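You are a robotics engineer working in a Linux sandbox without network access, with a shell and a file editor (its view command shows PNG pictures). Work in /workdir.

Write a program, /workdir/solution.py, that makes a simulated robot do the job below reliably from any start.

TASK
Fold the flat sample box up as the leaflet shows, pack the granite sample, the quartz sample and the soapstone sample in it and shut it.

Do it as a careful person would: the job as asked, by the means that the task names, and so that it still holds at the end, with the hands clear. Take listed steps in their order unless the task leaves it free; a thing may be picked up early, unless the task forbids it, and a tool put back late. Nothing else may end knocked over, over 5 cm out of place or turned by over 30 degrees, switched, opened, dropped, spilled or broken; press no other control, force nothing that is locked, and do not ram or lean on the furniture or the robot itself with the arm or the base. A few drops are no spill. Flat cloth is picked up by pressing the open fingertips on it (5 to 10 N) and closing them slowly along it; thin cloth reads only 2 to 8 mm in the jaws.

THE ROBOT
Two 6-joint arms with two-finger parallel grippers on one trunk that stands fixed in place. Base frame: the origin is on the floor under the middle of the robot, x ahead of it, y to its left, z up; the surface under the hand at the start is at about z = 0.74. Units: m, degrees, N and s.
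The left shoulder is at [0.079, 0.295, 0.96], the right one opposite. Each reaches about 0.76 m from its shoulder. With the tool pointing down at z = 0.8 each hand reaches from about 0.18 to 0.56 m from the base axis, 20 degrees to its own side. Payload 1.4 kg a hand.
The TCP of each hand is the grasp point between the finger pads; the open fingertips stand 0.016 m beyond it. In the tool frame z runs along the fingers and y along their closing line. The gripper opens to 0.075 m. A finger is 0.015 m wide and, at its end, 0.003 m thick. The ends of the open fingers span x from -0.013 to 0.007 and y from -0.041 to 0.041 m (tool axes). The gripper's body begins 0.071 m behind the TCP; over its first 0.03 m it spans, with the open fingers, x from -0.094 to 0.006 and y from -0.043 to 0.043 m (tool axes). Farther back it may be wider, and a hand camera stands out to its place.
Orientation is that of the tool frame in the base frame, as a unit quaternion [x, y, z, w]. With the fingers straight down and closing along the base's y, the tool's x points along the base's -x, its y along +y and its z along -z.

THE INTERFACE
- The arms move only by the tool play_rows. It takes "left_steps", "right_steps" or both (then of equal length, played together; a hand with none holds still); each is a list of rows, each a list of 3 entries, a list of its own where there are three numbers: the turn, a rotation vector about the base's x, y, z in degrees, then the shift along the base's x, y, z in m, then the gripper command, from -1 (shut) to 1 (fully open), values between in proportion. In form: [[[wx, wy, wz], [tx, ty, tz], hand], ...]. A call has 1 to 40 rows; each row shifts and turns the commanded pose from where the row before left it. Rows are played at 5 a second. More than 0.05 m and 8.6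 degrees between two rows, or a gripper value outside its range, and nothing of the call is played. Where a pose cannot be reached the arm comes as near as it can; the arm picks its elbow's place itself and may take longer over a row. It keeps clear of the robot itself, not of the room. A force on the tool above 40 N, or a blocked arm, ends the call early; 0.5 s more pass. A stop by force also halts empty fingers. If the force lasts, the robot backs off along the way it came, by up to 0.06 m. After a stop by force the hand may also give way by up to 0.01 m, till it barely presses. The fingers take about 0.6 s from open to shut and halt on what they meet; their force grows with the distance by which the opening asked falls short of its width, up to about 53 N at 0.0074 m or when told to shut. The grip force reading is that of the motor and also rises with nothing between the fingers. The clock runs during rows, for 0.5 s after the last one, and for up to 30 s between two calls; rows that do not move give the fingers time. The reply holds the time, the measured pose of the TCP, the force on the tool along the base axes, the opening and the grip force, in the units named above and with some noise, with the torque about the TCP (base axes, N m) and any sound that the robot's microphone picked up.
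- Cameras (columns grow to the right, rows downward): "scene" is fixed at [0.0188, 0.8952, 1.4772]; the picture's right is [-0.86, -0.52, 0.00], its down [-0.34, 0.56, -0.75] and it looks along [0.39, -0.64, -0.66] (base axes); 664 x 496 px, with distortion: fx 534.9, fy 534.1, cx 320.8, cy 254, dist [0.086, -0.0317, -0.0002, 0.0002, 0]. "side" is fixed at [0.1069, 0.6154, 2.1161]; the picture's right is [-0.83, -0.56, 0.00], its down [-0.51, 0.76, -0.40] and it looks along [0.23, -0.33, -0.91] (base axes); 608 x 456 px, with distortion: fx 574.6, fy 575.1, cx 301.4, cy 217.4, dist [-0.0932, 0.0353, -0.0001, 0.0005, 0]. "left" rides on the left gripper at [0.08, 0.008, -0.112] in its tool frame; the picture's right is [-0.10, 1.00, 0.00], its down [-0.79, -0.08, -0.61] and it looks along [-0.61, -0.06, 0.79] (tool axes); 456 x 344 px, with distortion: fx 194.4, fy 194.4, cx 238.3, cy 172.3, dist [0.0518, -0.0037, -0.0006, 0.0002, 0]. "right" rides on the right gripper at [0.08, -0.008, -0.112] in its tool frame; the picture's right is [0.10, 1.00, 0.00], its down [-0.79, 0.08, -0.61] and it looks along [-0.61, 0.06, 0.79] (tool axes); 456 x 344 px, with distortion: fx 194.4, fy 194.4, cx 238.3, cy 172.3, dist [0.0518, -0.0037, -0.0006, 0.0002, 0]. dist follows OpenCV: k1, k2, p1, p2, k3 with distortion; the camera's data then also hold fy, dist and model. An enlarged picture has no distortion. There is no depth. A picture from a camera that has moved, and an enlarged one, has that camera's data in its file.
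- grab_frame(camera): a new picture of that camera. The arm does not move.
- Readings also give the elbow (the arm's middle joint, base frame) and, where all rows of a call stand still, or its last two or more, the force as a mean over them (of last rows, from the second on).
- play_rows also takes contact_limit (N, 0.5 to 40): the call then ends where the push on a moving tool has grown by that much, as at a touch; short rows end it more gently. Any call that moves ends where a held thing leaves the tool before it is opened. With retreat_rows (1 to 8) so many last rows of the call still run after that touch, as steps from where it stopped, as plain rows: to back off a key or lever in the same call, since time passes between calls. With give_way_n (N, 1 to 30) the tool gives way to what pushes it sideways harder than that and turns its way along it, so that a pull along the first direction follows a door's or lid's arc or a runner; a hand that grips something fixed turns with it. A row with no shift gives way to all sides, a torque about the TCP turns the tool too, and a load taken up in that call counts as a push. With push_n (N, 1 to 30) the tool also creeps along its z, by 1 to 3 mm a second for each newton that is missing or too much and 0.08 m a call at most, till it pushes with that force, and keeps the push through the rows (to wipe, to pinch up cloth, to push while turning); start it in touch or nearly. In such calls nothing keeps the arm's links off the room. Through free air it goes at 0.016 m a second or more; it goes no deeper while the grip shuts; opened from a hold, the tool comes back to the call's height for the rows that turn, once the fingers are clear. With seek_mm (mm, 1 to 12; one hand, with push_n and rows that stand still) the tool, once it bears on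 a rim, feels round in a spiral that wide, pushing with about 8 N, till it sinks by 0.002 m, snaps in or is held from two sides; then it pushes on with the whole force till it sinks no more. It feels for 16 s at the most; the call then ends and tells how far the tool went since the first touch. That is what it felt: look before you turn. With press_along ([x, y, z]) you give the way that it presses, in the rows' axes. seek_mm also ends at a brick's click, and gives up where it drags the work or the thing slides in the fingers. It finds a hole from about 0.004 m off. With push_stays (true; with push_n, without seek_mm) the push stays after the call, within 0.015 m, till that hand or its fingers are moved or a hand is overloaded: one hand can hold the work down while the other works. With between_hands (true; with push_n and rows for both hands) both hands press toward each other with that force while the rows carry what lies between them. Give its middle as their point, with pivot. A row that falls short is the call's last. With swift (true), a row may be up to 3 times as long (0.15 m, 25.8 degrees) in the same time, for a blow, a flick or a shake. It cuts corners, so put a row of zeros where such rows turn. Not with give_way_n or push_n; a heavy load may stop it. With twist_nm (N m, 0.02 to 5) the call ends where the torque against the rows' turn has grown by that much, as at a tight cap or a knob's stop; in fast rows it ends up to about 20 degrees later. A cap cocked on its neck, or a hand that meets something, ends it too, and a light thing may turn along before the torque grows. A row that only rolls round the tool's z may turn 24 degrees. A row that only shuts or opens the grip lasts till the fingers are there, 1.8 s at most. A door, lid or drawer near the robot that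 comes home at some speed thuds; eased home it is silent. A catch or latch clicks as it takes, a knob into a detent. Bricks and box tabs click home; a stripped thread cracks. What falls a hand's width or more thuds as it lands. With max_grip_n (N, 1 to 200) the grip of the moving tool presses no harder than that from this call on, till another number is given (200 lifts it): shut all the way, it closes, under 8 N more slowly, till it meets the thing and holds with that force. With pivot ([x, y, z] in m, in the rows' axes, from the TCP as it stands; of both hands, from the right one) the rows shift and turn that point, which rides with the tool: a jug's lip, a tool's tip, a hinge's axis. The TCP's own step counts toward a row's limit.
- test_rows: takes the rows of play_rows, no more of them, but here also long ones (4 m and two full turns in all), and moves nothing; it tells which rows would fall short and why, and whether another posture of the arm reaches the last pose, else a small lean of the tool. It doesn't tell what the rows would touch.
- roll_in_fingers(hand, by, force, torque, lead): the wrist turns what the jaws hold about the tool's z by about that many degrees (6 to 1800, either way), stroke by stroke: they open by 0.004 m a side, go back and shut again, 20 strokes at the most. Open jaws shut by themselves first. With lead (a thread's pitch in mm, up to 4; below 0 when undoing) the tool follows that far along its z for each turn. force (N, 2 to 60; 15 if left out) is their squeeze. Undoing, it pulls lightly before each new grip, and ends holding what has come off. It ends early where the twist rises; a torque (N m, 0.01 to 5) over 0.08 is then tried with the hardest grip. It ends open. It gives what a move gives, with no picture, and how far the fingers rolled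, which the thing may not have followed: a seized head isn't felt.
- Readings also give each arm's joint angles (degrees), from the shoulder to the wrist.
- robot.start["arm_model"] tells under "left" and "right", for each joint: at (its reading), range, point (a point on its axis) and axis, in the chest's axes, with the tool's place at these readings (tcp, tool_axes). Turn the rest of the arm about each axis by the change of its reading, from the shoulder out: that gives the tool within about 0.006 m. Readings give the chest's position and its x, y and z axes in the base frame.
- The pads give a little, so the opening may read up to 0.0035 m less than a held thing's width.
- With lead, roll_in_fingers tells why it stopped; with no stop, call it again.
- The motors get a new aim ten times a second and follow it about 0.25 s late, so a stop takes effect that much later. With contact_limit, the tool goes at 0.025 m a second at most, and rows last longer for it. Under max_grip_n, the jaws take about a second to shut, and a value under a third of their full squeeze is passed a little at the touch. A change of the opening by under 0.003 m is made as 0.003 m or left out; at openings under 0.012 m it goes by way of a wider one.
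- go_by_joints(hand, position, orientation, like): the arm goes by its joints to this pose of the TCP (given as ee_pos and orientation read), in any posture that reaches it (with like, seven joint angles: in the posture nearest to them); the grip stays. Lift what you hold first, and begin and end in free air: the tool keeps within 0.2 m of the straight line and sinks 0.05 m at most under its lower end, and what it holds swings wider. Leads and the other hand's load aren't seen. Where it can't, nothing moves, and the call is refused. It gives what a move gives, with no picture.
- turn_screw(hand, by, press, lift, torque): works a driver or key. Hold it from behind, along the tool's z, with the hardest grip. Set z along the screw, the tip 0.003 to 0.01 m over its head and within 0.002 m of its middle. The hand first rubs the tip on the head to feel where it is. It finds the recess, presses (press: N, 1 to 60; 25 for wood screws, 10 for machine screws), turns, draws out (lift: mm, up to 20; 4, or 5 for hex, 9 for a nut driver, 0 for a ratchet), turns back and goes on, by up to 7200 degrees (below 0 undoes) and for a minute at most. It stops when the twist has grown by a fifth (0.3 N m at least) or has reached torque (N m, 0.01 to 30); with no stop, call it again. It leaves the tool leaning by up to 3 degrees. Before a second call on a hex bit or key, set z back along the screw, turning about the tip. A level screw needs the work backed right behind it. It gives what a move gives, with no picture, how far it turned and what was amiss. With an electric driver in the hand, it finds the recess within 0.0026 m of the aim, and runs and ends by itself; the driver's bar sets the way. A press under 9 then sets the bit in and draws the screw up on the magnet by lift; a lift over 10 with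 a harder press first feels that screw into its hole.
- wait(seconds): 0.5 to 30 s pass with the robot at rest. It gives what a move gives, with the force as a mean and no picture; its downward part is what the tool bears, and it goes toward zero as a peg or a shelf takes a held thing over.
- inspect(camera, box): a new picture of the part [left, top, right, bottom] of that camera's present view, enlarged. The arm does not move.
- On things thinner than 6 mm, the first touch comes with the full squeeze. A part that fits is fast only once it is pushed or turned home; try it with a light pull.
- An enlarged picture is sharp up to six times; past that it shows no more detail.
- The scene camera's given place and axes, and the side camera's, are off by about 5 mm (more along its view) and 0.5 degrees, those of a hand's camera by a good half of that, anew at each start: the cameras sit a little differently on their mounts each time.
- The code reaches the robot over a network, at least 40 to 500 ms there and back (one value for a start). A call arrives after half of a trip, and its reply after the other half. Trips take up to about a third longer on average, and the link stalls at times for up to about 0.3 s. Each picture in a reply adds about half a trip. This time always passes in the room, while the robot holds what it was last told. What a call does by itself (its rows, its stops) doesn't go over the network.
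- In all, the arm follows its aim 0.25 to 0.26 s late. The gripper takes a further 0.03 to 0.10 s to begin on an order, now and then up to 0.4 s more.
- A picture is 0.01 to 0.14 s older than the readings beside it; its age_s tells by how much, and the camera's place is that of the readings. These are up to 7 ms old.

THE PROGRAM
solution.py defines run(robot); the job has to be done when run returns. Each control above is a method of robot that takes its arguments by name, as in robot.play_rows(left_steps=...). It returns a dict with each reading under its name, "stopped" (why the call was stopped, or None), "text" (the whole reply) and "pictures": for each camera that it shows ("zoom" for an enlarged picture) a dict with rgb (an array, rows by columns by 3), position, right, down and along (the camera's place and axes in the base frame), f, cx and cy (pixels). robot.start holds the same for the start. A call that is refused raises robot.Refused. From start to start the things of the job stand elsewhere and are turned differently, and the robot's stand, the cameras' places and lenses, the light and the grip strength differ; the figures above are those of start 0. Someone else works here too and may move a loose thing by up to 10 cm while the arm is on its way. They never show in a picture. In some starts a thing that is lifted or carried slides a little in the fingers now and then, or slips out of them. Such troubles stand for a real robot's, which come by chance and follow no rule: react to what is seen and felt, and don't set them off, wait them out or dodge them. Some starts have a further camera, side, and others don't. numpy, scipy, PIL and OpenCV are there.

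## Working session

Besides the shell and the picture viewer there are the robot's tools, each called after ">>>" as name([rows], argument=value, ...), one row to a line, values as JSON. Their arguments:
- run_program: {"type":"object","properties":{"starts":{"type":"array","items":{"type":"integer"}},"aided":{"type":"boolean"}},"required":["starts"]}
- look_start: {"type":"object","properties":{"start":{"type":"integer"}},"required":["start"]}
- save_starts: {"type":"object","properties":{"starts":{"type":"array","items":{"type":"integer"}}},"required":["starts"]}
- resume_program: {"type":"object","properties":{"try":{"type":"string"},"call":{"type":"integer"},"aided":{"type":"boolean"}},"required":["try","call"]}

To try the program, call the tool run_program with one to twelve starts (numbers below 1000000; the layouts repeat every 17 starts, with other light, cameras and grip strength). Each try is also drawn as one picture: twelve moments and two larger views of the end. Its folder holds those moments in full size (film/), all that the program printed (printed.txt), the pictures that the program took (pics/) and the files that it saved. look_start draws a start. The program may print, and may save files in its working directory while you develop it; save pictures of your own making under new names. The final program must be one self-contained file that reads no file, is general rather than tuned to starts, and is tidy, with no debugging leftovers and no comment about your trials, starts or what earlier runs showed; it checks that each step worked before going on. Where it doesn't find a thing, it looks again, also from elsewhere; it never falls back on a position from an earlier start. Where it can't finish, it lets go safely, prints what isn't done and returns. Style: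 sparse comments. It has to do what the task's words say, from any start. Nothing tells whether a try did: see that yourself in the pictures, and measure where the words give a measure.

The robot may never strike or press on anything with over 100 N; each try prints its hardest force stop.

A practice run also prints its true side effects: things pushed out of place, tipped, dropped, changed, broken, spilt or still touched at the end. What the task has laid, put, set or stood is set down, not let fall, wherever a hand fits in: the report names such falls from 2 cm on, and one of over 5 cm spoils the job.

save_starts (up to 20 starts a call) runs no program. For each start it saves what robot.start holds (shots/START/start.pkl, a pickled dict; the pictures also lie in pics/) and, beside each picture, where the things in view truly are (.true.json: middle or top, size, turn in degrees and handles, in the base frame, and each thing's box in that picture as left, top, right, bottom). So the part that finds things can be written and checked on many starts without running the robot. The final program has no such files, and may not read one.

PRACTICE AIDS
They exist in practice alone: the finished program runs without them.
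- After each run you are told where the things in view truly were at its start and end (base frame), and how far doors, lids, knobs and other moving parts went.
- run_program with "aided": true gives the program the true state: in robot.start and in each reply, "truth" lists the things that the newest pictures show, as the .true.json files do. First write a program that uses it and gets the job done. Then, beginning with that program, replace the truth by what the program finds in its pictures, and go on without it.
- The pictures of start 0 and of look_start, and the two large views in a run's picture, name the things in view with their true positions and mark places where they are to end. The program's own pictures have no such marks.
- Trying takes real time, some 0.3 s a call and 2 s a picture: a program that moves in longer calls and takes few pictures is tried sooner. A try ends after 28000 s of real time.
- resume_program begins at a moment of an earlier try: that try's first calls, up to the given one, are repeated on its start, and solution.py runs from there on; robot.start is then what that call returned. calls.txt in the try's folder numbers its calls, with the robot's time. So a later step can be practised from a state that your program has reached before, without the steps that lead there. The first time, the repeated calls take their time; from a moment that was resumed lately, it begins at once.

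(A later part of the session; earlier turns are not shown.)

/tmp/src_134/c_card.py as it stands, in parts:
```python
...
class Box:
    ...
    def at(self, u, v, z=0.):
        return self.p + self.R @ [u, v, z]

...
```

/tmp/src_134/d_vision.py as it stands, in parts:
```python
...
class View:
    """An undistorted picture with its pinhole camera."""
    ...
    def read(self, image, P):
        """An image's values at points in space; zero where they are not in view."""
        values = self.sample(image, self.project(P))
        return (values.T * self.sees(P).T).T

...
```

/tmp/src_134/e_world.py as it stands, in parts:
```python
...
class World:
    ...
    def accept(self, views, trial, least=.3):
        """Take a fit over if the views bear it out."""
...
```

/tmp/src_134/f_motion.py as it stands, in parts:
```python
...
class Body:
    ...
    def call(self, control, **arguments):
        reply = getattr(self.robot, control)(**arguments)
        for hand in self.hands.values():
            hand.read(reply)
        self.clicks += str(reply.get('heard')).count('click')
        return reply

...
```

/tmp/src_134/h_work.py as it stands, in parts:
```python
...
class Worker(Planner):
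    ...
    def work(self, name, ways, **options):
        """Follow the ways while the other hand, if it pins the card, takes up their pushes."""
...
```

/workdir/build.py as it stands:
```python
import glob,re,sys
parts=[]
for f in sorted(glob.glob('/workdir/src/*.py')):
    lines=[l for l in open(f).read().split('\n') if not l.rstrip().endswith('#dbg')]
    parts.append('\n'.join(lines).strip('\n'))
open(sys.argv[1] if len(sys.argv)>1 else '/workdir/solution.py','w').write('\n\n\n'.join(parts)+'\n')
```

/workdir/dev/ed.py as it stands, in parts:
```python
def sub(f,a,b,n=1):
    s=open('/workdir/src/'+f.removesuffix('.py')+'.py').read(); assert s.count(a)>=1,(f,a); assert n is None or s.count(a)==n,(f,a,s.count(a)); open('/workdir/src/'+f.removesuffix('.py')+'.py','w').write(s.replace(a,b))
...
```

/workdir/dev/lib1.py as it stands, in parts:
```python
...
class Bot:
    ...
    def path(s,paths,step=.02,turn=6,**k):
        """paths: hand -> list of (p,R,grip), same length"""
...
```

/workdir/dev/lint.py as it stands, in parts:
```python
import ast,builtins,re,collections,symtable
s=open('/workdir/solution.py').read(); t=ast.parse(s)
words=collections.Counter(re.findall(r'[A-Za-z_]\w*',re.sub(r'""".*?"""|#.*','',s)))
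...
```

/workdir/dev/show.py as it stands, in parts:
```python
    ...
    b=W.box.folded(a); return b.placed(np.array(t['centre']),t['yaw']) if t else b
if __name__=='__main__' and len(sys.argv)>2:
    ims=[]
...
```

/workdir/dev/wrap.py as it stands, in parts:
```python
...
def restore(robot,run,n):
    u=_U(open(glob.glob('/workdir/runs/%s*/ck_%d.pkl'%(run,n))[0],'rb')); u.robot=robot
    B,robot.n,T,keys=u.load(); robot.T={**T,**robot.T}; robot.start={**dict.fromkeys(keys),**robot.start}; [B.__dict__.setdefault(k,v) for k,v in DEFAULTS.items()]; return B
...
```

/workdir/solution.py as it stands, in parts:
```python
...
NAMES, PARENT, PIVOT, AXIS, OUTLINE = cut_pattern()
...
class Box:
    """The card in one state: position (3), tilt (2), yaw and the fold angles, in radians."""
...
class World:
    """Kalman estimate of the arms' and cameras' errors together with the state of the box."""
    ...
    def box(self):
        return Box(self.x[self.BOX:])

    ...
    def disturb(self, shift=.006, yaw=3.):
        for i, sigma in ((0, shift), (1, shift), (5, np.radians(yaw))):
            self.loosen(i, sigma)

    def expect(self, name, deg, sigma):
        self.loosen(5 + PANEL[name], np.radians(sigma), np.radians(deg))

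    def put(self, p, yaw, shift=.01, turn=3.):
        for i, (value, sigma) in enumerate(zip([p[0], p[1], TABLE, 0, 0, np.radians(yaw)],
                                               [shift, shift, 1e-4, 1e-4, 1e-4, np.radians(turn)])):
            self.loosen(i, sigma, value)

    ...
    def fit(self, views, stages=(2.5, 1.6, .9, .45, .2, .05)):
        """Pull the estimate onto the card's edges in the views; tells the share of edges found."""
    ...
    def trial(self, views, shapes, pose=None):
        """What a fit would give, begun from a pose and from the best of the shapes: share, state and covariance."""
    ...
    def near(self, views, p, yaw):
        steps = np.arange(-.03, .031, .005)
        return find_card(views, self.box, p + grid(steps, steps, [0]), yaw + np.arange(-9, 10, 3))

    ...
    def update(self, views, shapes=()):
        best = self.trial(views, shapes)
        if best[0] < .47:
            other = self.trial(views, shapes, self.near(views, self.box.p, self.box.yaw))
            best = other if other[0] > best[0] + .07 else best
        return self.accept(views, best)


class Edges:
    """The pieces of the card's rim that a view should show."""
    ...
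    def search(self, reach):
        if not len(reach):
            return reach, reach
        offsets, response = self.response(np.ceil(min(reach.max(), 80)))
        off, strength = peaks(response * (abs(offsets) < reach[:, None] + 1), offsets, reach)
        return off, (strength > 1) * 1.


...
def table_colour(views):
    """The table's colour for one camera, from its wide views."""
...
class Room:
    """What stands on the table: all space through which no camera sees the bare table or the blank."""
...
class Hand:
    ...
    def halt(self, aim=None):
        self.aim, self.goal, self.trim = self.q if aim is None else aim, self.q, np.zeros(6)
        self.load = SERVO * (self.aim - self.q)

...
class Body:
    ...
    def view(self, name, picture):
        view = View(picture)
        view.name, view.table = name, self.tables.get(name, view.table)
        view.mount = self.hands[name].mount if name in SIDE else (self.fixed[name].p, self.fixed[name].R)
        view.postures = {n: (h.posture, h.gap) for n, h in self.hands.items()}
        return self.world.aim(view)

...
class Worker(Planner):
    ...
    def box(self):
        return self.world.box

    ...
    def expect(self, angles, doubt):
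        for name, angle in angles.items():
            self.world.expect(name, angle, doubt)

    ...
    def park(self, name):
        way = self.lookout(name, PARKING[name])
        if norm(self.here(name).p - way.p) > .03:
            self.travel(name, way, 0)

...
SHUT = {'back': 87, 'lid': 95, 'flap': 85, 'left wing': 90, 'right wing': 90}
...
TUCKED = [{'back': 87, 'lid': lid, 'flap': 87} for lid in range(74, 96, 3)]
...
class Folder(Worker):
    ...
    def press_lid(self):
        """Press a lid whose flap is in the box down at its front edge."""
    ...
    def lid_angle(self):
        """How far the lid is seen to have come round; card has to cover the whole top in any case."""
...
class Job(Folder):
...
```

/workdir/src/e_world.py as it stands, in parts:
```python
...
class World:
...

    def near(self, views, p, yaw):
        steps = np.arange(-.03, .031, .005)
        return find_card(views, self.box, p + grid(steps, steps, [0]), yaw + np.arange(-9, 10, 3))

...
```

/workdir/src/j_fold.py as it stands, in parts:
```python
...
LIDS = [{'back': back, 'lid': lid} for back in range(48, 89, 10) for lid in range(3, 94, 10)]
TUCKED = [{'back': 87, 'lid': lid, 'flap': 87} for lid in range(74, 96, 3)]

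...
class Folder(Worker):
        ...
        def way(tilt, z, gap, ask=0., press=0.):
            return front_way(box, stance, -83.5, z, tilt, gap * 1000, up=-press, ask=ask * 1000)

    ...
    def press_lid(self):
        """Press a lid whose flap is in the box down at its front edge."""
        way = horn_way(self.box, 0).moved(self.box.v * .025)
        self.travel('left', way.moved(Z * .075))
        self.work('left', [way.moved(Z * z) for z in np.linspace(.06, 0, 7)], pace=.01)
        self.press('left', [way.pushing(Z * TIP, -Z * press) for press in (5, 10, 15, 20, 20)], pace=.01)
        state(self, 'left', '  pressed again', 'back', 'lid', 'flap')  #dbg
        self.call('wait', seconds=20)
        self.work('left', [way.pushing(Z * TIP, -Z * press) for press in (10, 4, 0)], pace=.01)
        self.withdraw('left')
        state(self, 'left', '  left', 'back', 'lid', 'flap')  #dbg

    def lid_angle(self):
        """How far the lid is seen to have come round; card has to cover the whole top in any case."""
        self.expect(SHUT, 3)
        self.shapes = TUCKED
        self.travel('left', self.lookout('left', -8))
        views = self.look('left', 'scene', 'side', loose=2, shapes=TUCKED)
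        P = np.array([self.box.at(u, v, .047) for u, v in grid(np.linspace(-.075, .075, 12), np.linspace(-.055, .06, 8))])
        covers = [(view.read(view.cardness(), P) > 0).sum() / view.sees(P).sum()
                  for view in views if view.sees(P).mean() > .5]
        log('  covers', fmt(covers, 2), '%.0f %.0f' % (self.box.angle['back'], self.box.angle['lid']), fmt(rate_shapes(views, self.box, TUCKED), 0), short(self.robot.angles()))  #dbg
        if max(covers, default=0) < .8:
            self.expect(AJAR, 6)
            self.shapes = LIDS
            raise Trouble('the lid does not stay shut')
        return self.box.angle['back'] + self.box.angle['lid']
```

```bash
cd /workdir; cat > /tmp/lt.py <<'E'
import sys,os,json,glob,time
sys.path.insert(0,'/workdir')
import numpy as np
from PIL import Image
exec(open('/workdir/solution.py').read())
def load(f):
    j=json.load(open(f[:-3]+'json')); j['rgb']=np.array(Image.open(f).convert('RGB')); v=View(j); v.mount=v.p,v.R; return v
cases={'134_start511330':(.386,.339,-177,83.5),'134_start522095':(.403,.322,-173,95),'134_start500004':(.385,.329,-179,95),'134_start533671':(.385,.335,179,95),
'134_start544190':(.38,.38,178,95),'134_start555532':(.394,.307,179,95),'134_start566248':(.383,.336,-179,95),'134_start577815':(.38,.358,179,95),'134_start599127':(.389,.333,-177,95),'134_start610764':(.386,.323,-177,95),'134_start621359':(.389,.339,177,95),
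'132_start211311':(.386,.335,180,83.5),'132_start318404':(.386,.335,180,83.5)}
def setup(r):
    x,y,yaw,lid=cases[r]
    fs=sorted(glob.glob('/workdir/runs/%s/pics/*.png'%r),key=lambda f:int(os.path.basename(f).split('_')[0]))
    zs=[]
    for f in fs[::-1]:
        if 'zoom' not in f: break
        zs.insert(0,f)
    views=[load(f) for f in zs]
    for v,n in zip(views,('scene','side')): v.name=n
    w=World({}, {}); w.put([x,y],yaw,.004,1.5)
    for n in NAMES[1:]: w.expect(n,90,1.5)
    for n,a in {**SHUT,'top':94,'inner':85,'lid':lid}.items(): w.expect(n,a,1)
    for v in views:
        v.table=np.zeros(3)
    if r.startswith('132'):
        w.put(*w.near(views,w.box.p,w.box.yaw))
    s=w.fit(views)
    return w,views,s,lid
if __name__=='__main__':
  for r in sys.argv[1:] or cases:
    w,views,s,lid=setup(r)
    out=[]
    for n,a in SHUT.items(): w.expect(n,a,3)
    w.disturb(.006,2.4)
    t=time.time()
    sh,x,_=w.trial(views,TUCKED); b=Box(x[w.BOX:])
    line='%s %d true %.0f share %.2f | now %.0f+%.0f sh %.2f'%(r,len(views),lid,s,b.angle['back'],b.angle['lid'],sh)
    for l in (95,89,83,77):
        o=copy.copy(w); o.x,o.cov=w.x.copy(),w.cov.copy()
        o.expect('back',87,.7); o.expect('lid',l,1.5); o.expect('flap',87,3)
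        sh=o.fit(views)
        sc=0
        for v in views:
            e=Edges(v,o.box); sc+=(e.search(2.5*e.sigma)[1]-.4).sum()
        line+=' | %d->%.0f %.2f %.0f'%(l,o.box.angle['lid']+o.box.angle['back']-87,sh,sc)
    print(line,'%.1fs'%(time.time()-t),flush=True)
E
grep -n "def view\b" -A22 src/f_motion.py | cut -c1-150; grep -n "def cardness" -A10 src/d_vision.py; timeout 200 python3 /tmp/lt.py
```

```text
192:    def view(self, name, picture):
193-        view = View(picture)
194-        view.name, view.table = name, self.tables.get(name, view.table)
195-        view.mount = self.hands[name].mount if name in SIDE else (self.fixed[name].p, self.fixed[name].R)
196-        view.postures = {n: (h.posture, h.gap) for n, h in self.hands.items()}
197-        return self.world.aim(view)
198-
199-    def picture(self, name, around=None):
200-        """A picture of a camera, enlarged to the given points if there are any."""
201-        if name in SIDE and self.hands[name].swinging:
202-            self.hands[name].swinging = False
203-            self.call('wait', seconds=1.5)
204-        if around is None:
205-            return self.view(name, self.call('grab_frame', camera=name)['pictures'][name])
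206-        camera = self.fixed[name]
207-        uv = camera.project(around)
208-        low, high = np.clip(uv.min(0) - 12, 0, camera.size - 60), np.clip(uv.max(0) + 12, 60, camera.size)
209-        reply = self.call('inspect', camera=name, box=[int(v) for v in np.r_[low, np.maximum(high, low + 60)]])
210-        return self.view(name, reply['pictures']['zoom'])
31:    def cardness(self):
32-        return np.clip((self.colours(1)[..., 1] - .17) / .05, -1, 1) * (self.blind == 0)
33-
34-    def stoneness(self):
35-        colours = self.colours(.8)
36-        return np.clip(np.minimum((.28 - colours[..., 1]) / .1, (off_table(colours) - .9) / .6), 0, 1)
37-
38-    def read(self, image, P):
39-        """An image's values at points in space; zero where they are not in view."""
40-        values = self.sample(image, self.project(P))
41-        return (values.T * self.sees(P).T).T
134_start511330 2 true 84 share 0.51 | now 90+95 sh 0.46 | 95->97 0.45 286 | 89->84 0.56 305 | 83->83 0.55 297 | 77->82 0.55 303 0.8s
134_start522095 2 true 95 share 0.49 | now 87+95 sh 0.49 | 95->95 0.49 185 | 89->88 0.49 147 | 83->87 0.49 153 | 77->77 0.36 110 0.7s
134_start500004 2 true 95 share 0.49 | now 90+94 sh 0.49 | 95->96 0.51 243 | 89->90 0.48 221 | 83->88 0.46 211 | 77->82 0.41 196 0.8s
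134_start533671 2 true 95 share 0.51 | now 89+96 sh 0.60 | 95->97 0.58 298 | 89->96 0.59 316 | 83->94 0.58 320 | 77->84 0.45 275 0.7s
134_start544190 2 true 95 share 0.42 | now 90+94 sh 0.46 | 95->97 0.47 250 | 89->96 0.48 250 | 83->95 0.51 250 | 77->81 0.39 195 0.8s
134_start555532 2 true 95 share 0.54 | now 91+93 sh 0.54 | 95->97 0.56 245 | 89->95 0.54 253 | 83->87 0.43 217 | 77->83 0.45 200 0.9s
134_start566248 2 true 95 share 0.53 | now 88+96 sh 0.59 | 95->97 0.56 282 | 89->95 0.60 285 | 83->94 0.56 278 | 77->84 0.42 226 0.9s
134_start577815 2 true 95 share 0.48 | now 90+93 sh 0.46 | 95->97 0.49 229 | 89->96 0.49 229 | 83->94 0.45 236 | 77->84 0.35 155 0.8s
134_start599127 2 true 95 share 0.57 | now 90+95 sh 0.58 | 95->97 0.57 254 | 89->95 0.55 259 | 83->90 0.48 241 | 77->82 0.48 192 0.9s
134_start610764 2 true 95 share 0.58 | now 88+96 sh 0.57 | 95->97 0.56 319 | 89->96 0.58 334 | 83->94 0.52 340 | 77->79 0.44 206 0.9s
134_start621359 2 true 95 share 0.50 | now 87+95 sh 0.54 | 95->96 0.56 295 | 89->95 0.56 293 | 83->95 0.55 309 | 77->79 0.43 195 0.7s
132_start211311 2 true 84 share 0.44 | now 84+86 sh 0.47 | 95->93 0.40 233 | 89->88 0.43 227 | 83->82 0.49 276 | 77->81 0.53 273 0.8s
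132_start318404 2 true 84 share 0.61 | now 86+85 sh 0.62 | 95->96 0.48 243 | 89->84 0.59 326 | 83->84 0.61 334 | 77->83 0.59 319 0.9s
```

>>> save_starts(starts=[511330])

```text
shots/511330: start.pkl, pics/000_scene.true.json, pics/000_right.true.json, pics/000_left.true.json, pics/000_side.true.json
```

```bash
cd /workdir; cp -r src /tmp/src_134b; python3 - <<'E'
exec(open('/workdir/dev/ed.py').read())
sub('e_world','''    def near(self, views, p, yaw):''','''    def prefer(self, views, shapes):
        """Fit each of a few like shapes in turn and keep the one that shows the most edges."""
        fits = []
        for shape in shapes:
            other = copy.copy(self)
            other.x, other.cov = self.x.copy(), self.cov.copy()
            for name, deg in shape.items():
                other.expect(name, deg, 1.2)
            share = other.fit(views)
            edges = [Edges(view, other.box) for view in views]
            fits.append((sum((e.search(2.5 * e.sigma)[1] - .4).sum() for e in edges), (share, other.x, other.cov)))
        self.scores = [fit[0] for fit in fits]  #dbg
        return self.accept(views, max(fits, key=lambda fit: fit[0])[1])

    def near(self, views, p, yaw):''')
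sub('j_fold',"TUCKED = [{'back': 87, 'lid': lid, 'flap': 87} for lid in range(74, 96, 3)]","TUCKED = [{'back': 87, 'lid': lid, 'flap': 87} for lid in (95, 89, 83, 77)]")
sub('j_fold','''        P = np.array([self.box.at(u, v, .047)''','''        self.world.disturb(.004, 1.5)
        self.world.prefer(views, TUCKED)
        P = np.array([self.box.at(u, v, .047)''')
sub('j_fold','''for press in (5, 10, 15, 20, 20)], pace=.01)''','''for press in (4, 8, 12, 16, 16)], pace=.01)''')
sub('j_fold','''        self.call('wait', seconds=20)
        self.work('left', [way.pushing''','''        self.call('wait', seconds=10)
        self.work('left', [way.pushing''')
E
cat > /tmp/lt2.py <<'E'
exec(open('/tmp/lt.py').read().split("if __name__")[0])
for r in cases:
    w,views,s,lid=setup(r)
    for n,a in SHUT.items(): w.expect(n,a,3)
    w.disturb(.006,2.4); w.accept(views,w.trial(views,TUCKED),.42)
    w.disturb(.004,1.5); ok=w.prefer(views,TUCKED)
    print(r,lid,ok,'%.1f'%(w.box.angle['back']+w.box.angle['lid']))
E
python3 build.py; python3 /tmp/lt2.py; grep -n "def __init__" -A16 src/f_motion.py src/g_*.py src/h_work.py src/k_job.py | cut -d- -f3- | cut -c1-140 | head -90; grep -n "def call" -A22 src/f_motion.py | cut -c1-140; sed -n 20,62p src/k_job.py
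```

```text
134_start511330 83.5 True 170.3
134_start522095 95 True 182.2
134_start500004 95 True 183.7
134_start533671 95 True 182.3
134_start544190 95 True 181.3
134_start555532 95 True 184.3
134_start566248 95 True 181.5
134_start577815 95 True 182.5
134_start599127 95 True 181.9
134_start610764 95 True 182.6
134_start621359 95 True 181.7
132_start211311 83.5 True 169.6
132_start318404 83.5 True 170.9
src/f_motion.py:16:    def __init__(self, R, point, at=(0, 0, 0), gap=None, pushes=()):
        self.R, self.p, self.gap, self.pushes = R, point - R @ at, gap, pushes

    def moved(self, shift, gap=None):
        return Way(self.R, self.p + shift, gap=self.gap if gap is None else gap)

    def pushing(self, at, force):
        return Way(self.R, self.p, gap=self.gap, pushes=[*self.pushes, (at, force)])

    def eased(self, share):
        return Way(self.R, self.p, gap=self.gap, pushes=[(at, force * share) for at, force in self.pushes])

    @property
    def tip(self):
        return self.p + self.R[:, 2] * TIP



src/f_motion.py:36:    def __init__(self, start, name):
        self.name, self.arm = name, Arm(start, name)
        self.lead, self.load, self.asked, self.swinging = np.zeros(6), np.zeros(6), OPEN, False
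        self.read(start)
        self.halt()
        camera = View(start['pictures'][name])
        p, R = self.pose
        self.mount = R.T @ (camera.p - p), R.T @ camera.R

    def read(self, reply):
        if self.name + '_ee_pos' in reply:
            R = Rotation.from_quat(reply[self.name + '_orientation']).as_matrix()
            self.pose = np.array(reply[self.name + '_ee_pos']), R
            self.q = (self.arm.ik(*self.pose)[0] + np.radians(reply[self.name + '_joint angles'])[self.arm.joints]) / 2
            self.gap, self.squeeze = reply[self.name + '_opening'], reply[self.name + '_gripper_force']
            self.force = np.array(reply[self.name + '_contact_force'])


src/f_motion.py:101:    def __init__(self, robot):
        self.robot = robot
        self.hands = {name: Hand(robot.start, name) for name in SIDE}
        self.fixed = {name: View(picture) for name, picture in robot.start['pictures'].items() if name not in SIDE}
        self.world = World({n: h.arm for n, h in self.hands.items()}, {n: h.posture for n, h in self.hands.items()})
        self.tables, self.jammed, self.clicks = {}, False, 0

    def call(self, control, **arguments):
        reply = getattr(self.robot, control)(**arguments)
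        for hand in self.hands.values():
            hand.read(reply)
        self.clicks += str(reply.get('heard')).count('click')
        return reply

    def here(self, name):
        hand = self.hands[name]
        p, R = self.world.tool(name, hand.posture)

src/h_work.py:26:    def __init__(self, robot):
        super().__init__(robot)
        self.hold = None        # the hand that pins the card, and its pose
        self.shapes = ()        # the shapes that the fold in hand may have been left in

    @property
    def box(self):
        return self.world.box

    def pictures(self, cameras, around):
        return [self.picture(c, None if c in SIDE else around) for c in cameras if c in SIDE or c in self.fixed]

    def look(self, *cameras, loose=1., shapes=()):
        """Correct the estimate by new pictures; where they fit it poorly, look again, with the fixed cameras too."""
        around = np.vstack([self.box.folded(shape).rim() for shape in [{}, *shapes[::7]]])
        views = self.pictures(cameras, around)
        self.world.disturb(.003 * loose, 1.2 * loose)

src/k_job.py:14:    def __init__(self, robot):
        super().__init__(robot)
        for name in SIDE:
            self.world.fit_mount(self.view(name, robot.start['pictures'][name]), self.hands[name].gap)
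        self.room, self.stones, self.tours = None, {}, 0

    def tour(self):
        """Pictures of the whole table from both hands and the fixed cameras, a little differently each time."""
        views, offset = [], (0, 9, -9)[self.tours % 3]
        self.tours += 1
        for name, turn, pitch in (*LOOKOUTS, ('right', PARKING['right'] - offset, NEAR)):
            hand, start = self.hands[name], self.hands[name].posture
            way = np.radians([turn + offset, *pitch, 90, 0]) - start
            steps = [*np.linspace(0, 1, int(abs(way).max() / .08) + 2)[1:], 1, 1, 1, 1]
            if not self.play({name: [(hand.command(start + way * t), OPEN) for t in steps]}, pace=.045, turn=8):
                raise Trouble('the %s hand was stopped on its way' % name)
            if len(views) < len(LOOKOUTS):
108:    def call(self, control, **arguments):
109-        reply = getattr(self.robot, control)(**arguments)
110-        for hand in self.hands.values():
111-            hand.read(reply)
112-        self.clicks += str(reply.get('heard')).count('click')
113-        return reply
114-
115-    def here(self, name):
116-        hand = self.hands[name]
117-        p, R = self.world.tool(name, hand.posture)
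118-        return Way(R, p, gap=hand.asked)
119-
120-    def play(self, aims, pace=.02, turn=6., **options):
121-        """Play joint aims and openings, as many for each hand; tells whether all were played."""
122-        rows, passed = {name: [] for name in aims}, {name: [(self.hands[name].aim, self.hands[name].asked)] for name in aims}
123-        for row in zip(*aims.values()):
124-            moves = [self.hands[name].step(q) for name, (q, _) in zip(aims, row)]
125-            n = int(max(max(norm(w) / turn, norm(d) / pace) for w, d in moves)) + 1
126-            for name, (q, gap), (w, d) in zip(aims, row, moves):
127-                hand = self.hands[name]
128-                gaps = np.linspace(hand.asked, hand.asked if gap is None else np.clip(gap, 0, OPEN), n + 1)[1:]
129-                rows[name] += [[(w / n).tolist(), (d / n).tolist(), float(2 * g / OPEN - 1)] for g in gaps]
130-                passed[name] += zip(np.linspace(passed[name][-1][0], q, n + 1)[1:], gaps)
    def tour(self):
        """Pictures of the whole table from both hands and the fixed cameras, a little differently each time."""
        views, offset = [], (0, 9, -9)[self.tours % 3]
        self.tours += 1
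        for name, turn, pitch in (*LOOKOUTS, ('right', PARKING['right'] - offset, NEAR)):
            hand, start = self.hands[name], self.hands[name].posture
            way = np.radians([turn + offset, *pitch, 90, 0]) - start
            steps = [*np.linspace(0, 1, int(abs(way).max() / .08) + 2)[1:], 1, 1, 1, 1]
            if not self.play({name: [(hand.command(start + way * t), OPEN) for t in steps]}, pace=.045, turn=8):
                raise Trouble('the %s hand was stopped on its way' % name)
            if len(views) < len(LOOKOUTS):
                views.append(self.picture(name))
        return views + self.pictures(self.fixed, grid((.2, .8), (-.4, .7), [TABLE]))

    def locate(self, views, *searches):
        """Find the box anew, where it was or else among the places and turns of each search in turn."""
        best = self.world.trial(views, self.shapes) if self.room else (0,)
        for centres, yaws in searches:
            if best[0] < .5:
                p, yaw = find_card(views, self.box, centres, yaws)
                poses = [(p, yaw)] + [(p + .135 * rot(Z, yaw) @ Y, yaw + 180)] * (len(yaws) > 30)
                trials = [self.world.trial(views, self.shapes, self.world.near(views, *pose)) for pose in poses]
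                log('locate', '%.2f' % best[0], ['%.2f' % t[0] for t in trials])  #dbg
                best = max([best, *trials], key=lambda trial: trial[0])
        if not (self.world.accept(views, best, .42) and self.world.update(views)):
            raise Trouble('the box is not to be found')

    def survey(self):
        first = [] if self.tours else [self.view(name, picture) for name, picture in self.robot.start['pictures'].items()]
        views = first + self.tour()
        for name in {view.name for view in views}:
            own = [view for view in views if view.name == name]
            colour = table_colour(own)
            if colour is None:
                views = [view for view in views if view.name != name]
            else:
                self.tables[name] = colour
                for view in own:
                    view.table = colour
        self.locate(views, ANYWHERE)
        self.room = Room(views, self.box)
        self.find_samples(views)
```

```bash
cd /workdir; python3 build.py; cp solution.py /tmp/cand.py; cat >> solution.py <<'E'


def run(robot):
    import pickle, traceback
    class P:
        start = pickle.load(open('/workdir/shots/511330/start.pkl', 'rb'))
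        def __getattr__(s, k): return getattr(robot, k)
    job = Job(P())
    views = [job.view(n, p) for n, p in P.start['pictures'].items()]
    for v in views:
        c = table_colour([v])
        if c is not None:
            job.tables[v.name] = v.table = c
    job.world.put([.419, .265], -108, .002, .5)
    job.world.update(views)
    job.room = Room(views, job.box)
    if robot is None:
        return print('setup ok', job.box.p, job.tables)
    r = job.call('wait', seconds=.5)
    for h in job.hands.values():
        h.asked = h.gap if h.gap > .003 else 0
        h.halt()
    job.world.put([.386, .339], -177, .004, 1.5)
    job.expect({n: 90 for n in NAMES[1:]}, 1.5)
    job.expect({'top': 93, 'inner': 86}, 1)
    try:
        for i in range(3):
            print('angle', job.lid_angle(), job.box.p, flush=True)
            if i < 2:
                job.press_lid()
                print('pressed', flush=True)
        job.park('left')
    except Exception:
        traceback.print_exc(file=__import__('sys').stdout)
E
python3 -c "
import solution; solution.run(None)"
```

```text
setup ok [0.41860823 0.26583865 0.74000113] {'scene': array([ 5.34866161, -0.11339267,  0.05295395]), 'right': array([ 5.31544566, -0.14565165,  0.05035904]), 'left': array([ 5.32381768, -0.16908588,  0.05186457]), 'side': array([ 5.24280672, -0.14676495,  0.03873097])}
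```

>>> resume_program(try="134_start511330", call=967)

```text
start 511330: the program ran to its end; ended at 1785 s after 26 calls; force stops 3, the hardest at 44 N; side effects: none; picture: runs/136_start511330/film.png
truly, at the start (base frame, m): flat sample box middle [0.419, 0.265, 0.741], turned -108.0 degrees; granite sample middle [0.484, -0.012, 0.764], turned -104.0 degrees; flat sample box inside top [0.42, 0.264, 0.743], turned -108.0 degrees; quartz sample middle [0.462, -0.086, 0.764], turned -109.0 degrees; soapstone sample middle [0.441, -0.161, 0.764], turned -105.0 degrees; flat sample box right side middle [0.383, 0.152, 0.741], turned to 0.0 degrees (shut 90.0, open 0.0); flat sample box right front ear middle [0.282, 0.185, 0.741], turned to -0.0 degrees (shut 90.0, open 0.0); flat sample box front wall middle [0.32, 0.296, 0.741], turned to -0.0 degrees (shut 90.0, open 0.0); flat sample box wall top middle [0.297, 0.304, 0.741], turned to -0.0 degrees (shut 90.0, open 0.0); flat sample box inner wall middle [0.273, 0.311, 0.741], turned to -0.0 degrees (shut 90.0, open 0.0); flat sample box right back ear middle [0.48, 0.121, 0.741], turned to 0.0 degrees (shut 90.0, open 0.0); flat sample box back wall middle [0.517, 0.233, 0.741], turned to -0.0 degrees (shut 90.0, open 0.0); flat sample box left front ear middle [0.354, 0.409, 0.741], turned to -0.0 degrees (shut 90.0, open 0.0); flat sample box left side middle [0.455, 0.377, 0.741], turned to 0.0 degrees (shut 90.0, open 0.0); flat sample box right lid wing middle [0.58, 0.099, 0.741], turned to 0.0 degrees (shut 90.0, open 0.0); flat sample box left back ear middle [0.552, 0.346, 0.741], turned to 0.0 degrees (shut 90.0, open 0.0)
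truly, at the end (base frame, m): flat sample box middle [0.386, 0.339, 0.741], turned -177.0 degrees; granite sample middle [0.33, 0.332, 0.753], turned -178.0 degrees; flat sample box inside top [0.387, 0.337, 0.743], turned -177.0 degrees; quartz sample middle [0.439, 0.332, 0.753], turned -177.0 degrees; soapstone sample middle [0.386, 0.332, 0.753], turned -177.0 degrees; flat sample box wall top middle [0.383, 0.418, 0.784], turned to 92.8 degrees (shut 90.0, open 0.0); flat sample box front wall middle [0.383, 0.421, 0.763], turned to 89.3 degrees (shut 90.0, open 0.0); flat sample box right side middle [0.29, 0.335, 0.763], turned to 89.7 degrees (shut 90.0, open 0.0); flat sample box inner wall middle [0.383, 0.414, 0.763], turned to 86.3 degrees (shut 90.0, open 0.0); flat sample box right lid wing middle [0.294, 0.33, 0.765], turned to 87.5 degrees (shut 90.0, open 0.0); flat sample box lid flap middle [0.383, 0.409, 0.761], turned to 84.2 degrees (shut 90.0, open 0.0); stone sample board middle [0.465, -0.089, 0.747], turned -107.0 degrees; flat sample box lid middle [0.387, 0.332, 0.781], turned to 95.3 degrees (shut 90.0, open 0.0); flat sample box left front ear middle [0.452, 0.421, 0.763], turned to 89.5 degrees (shut 90.0, open 0.0); flat sample box right back ear middle [0.318, 0.257, 0.763], turned to 89.3 degrees (shut 90.0, open 0.0)
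truly, parts that move: flat sample box right side turns from 90 (shut) to 0 (open) degrees: 0 at the start, 0 to 141.5 on the way, 89.7 at the end; flat sample box right front ear turns from 90 (shut) to 0 (open) degrees: -0 at the start, -14.9 to 154.8 on the way, 89.5 at the end; flat sample box front wall turns from 90 (shut) to 0 (open) degrees: -0 at the start, -0.4 to 91.8 on the way, 89.3 at the end; flat sample box wall top turns from 90 (shut) to 0 (open) degrees: -0 at the start, -0.6 to 98.2 on the way, 92.8 at the end; flat sample box inner wall turns from 90 (shut) to 0 (open) degrees: -0 at the start, -0.3 to 111.6 on the way, 86.3 at the end; flat sample box right back ear turns from 90 (shut) to 0 (open) degrees: 0 at the start, -14.8 to 155.5 on the way, 89.3 at the end; flat sample box back wall turns from 90 (shut) to 0 (open) degrees: -0 at the start, -0.4 to 90.7 on the way, 87.2 at the end; flat sample box left front ear turns from 90 (shut) to 0 (open) degrees: -0 at the start, -23.8 to 161.7 on the way, 89.5 at the end
angle 169.96724913439067 [0.38550587 0.34003275 0.7400224 ]
pressed
angle 183.44888272389423 [0.38554866 0.33976356 0.74003797]
pressed
angle 183.38663780512618 [0.38571999 0.33960971 0.74004976]
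```

```bash
cd /workdir; cp solution.py /tmp/restest.py; cp /tmp/cand.py solution.py
```

```text
(no output)
```

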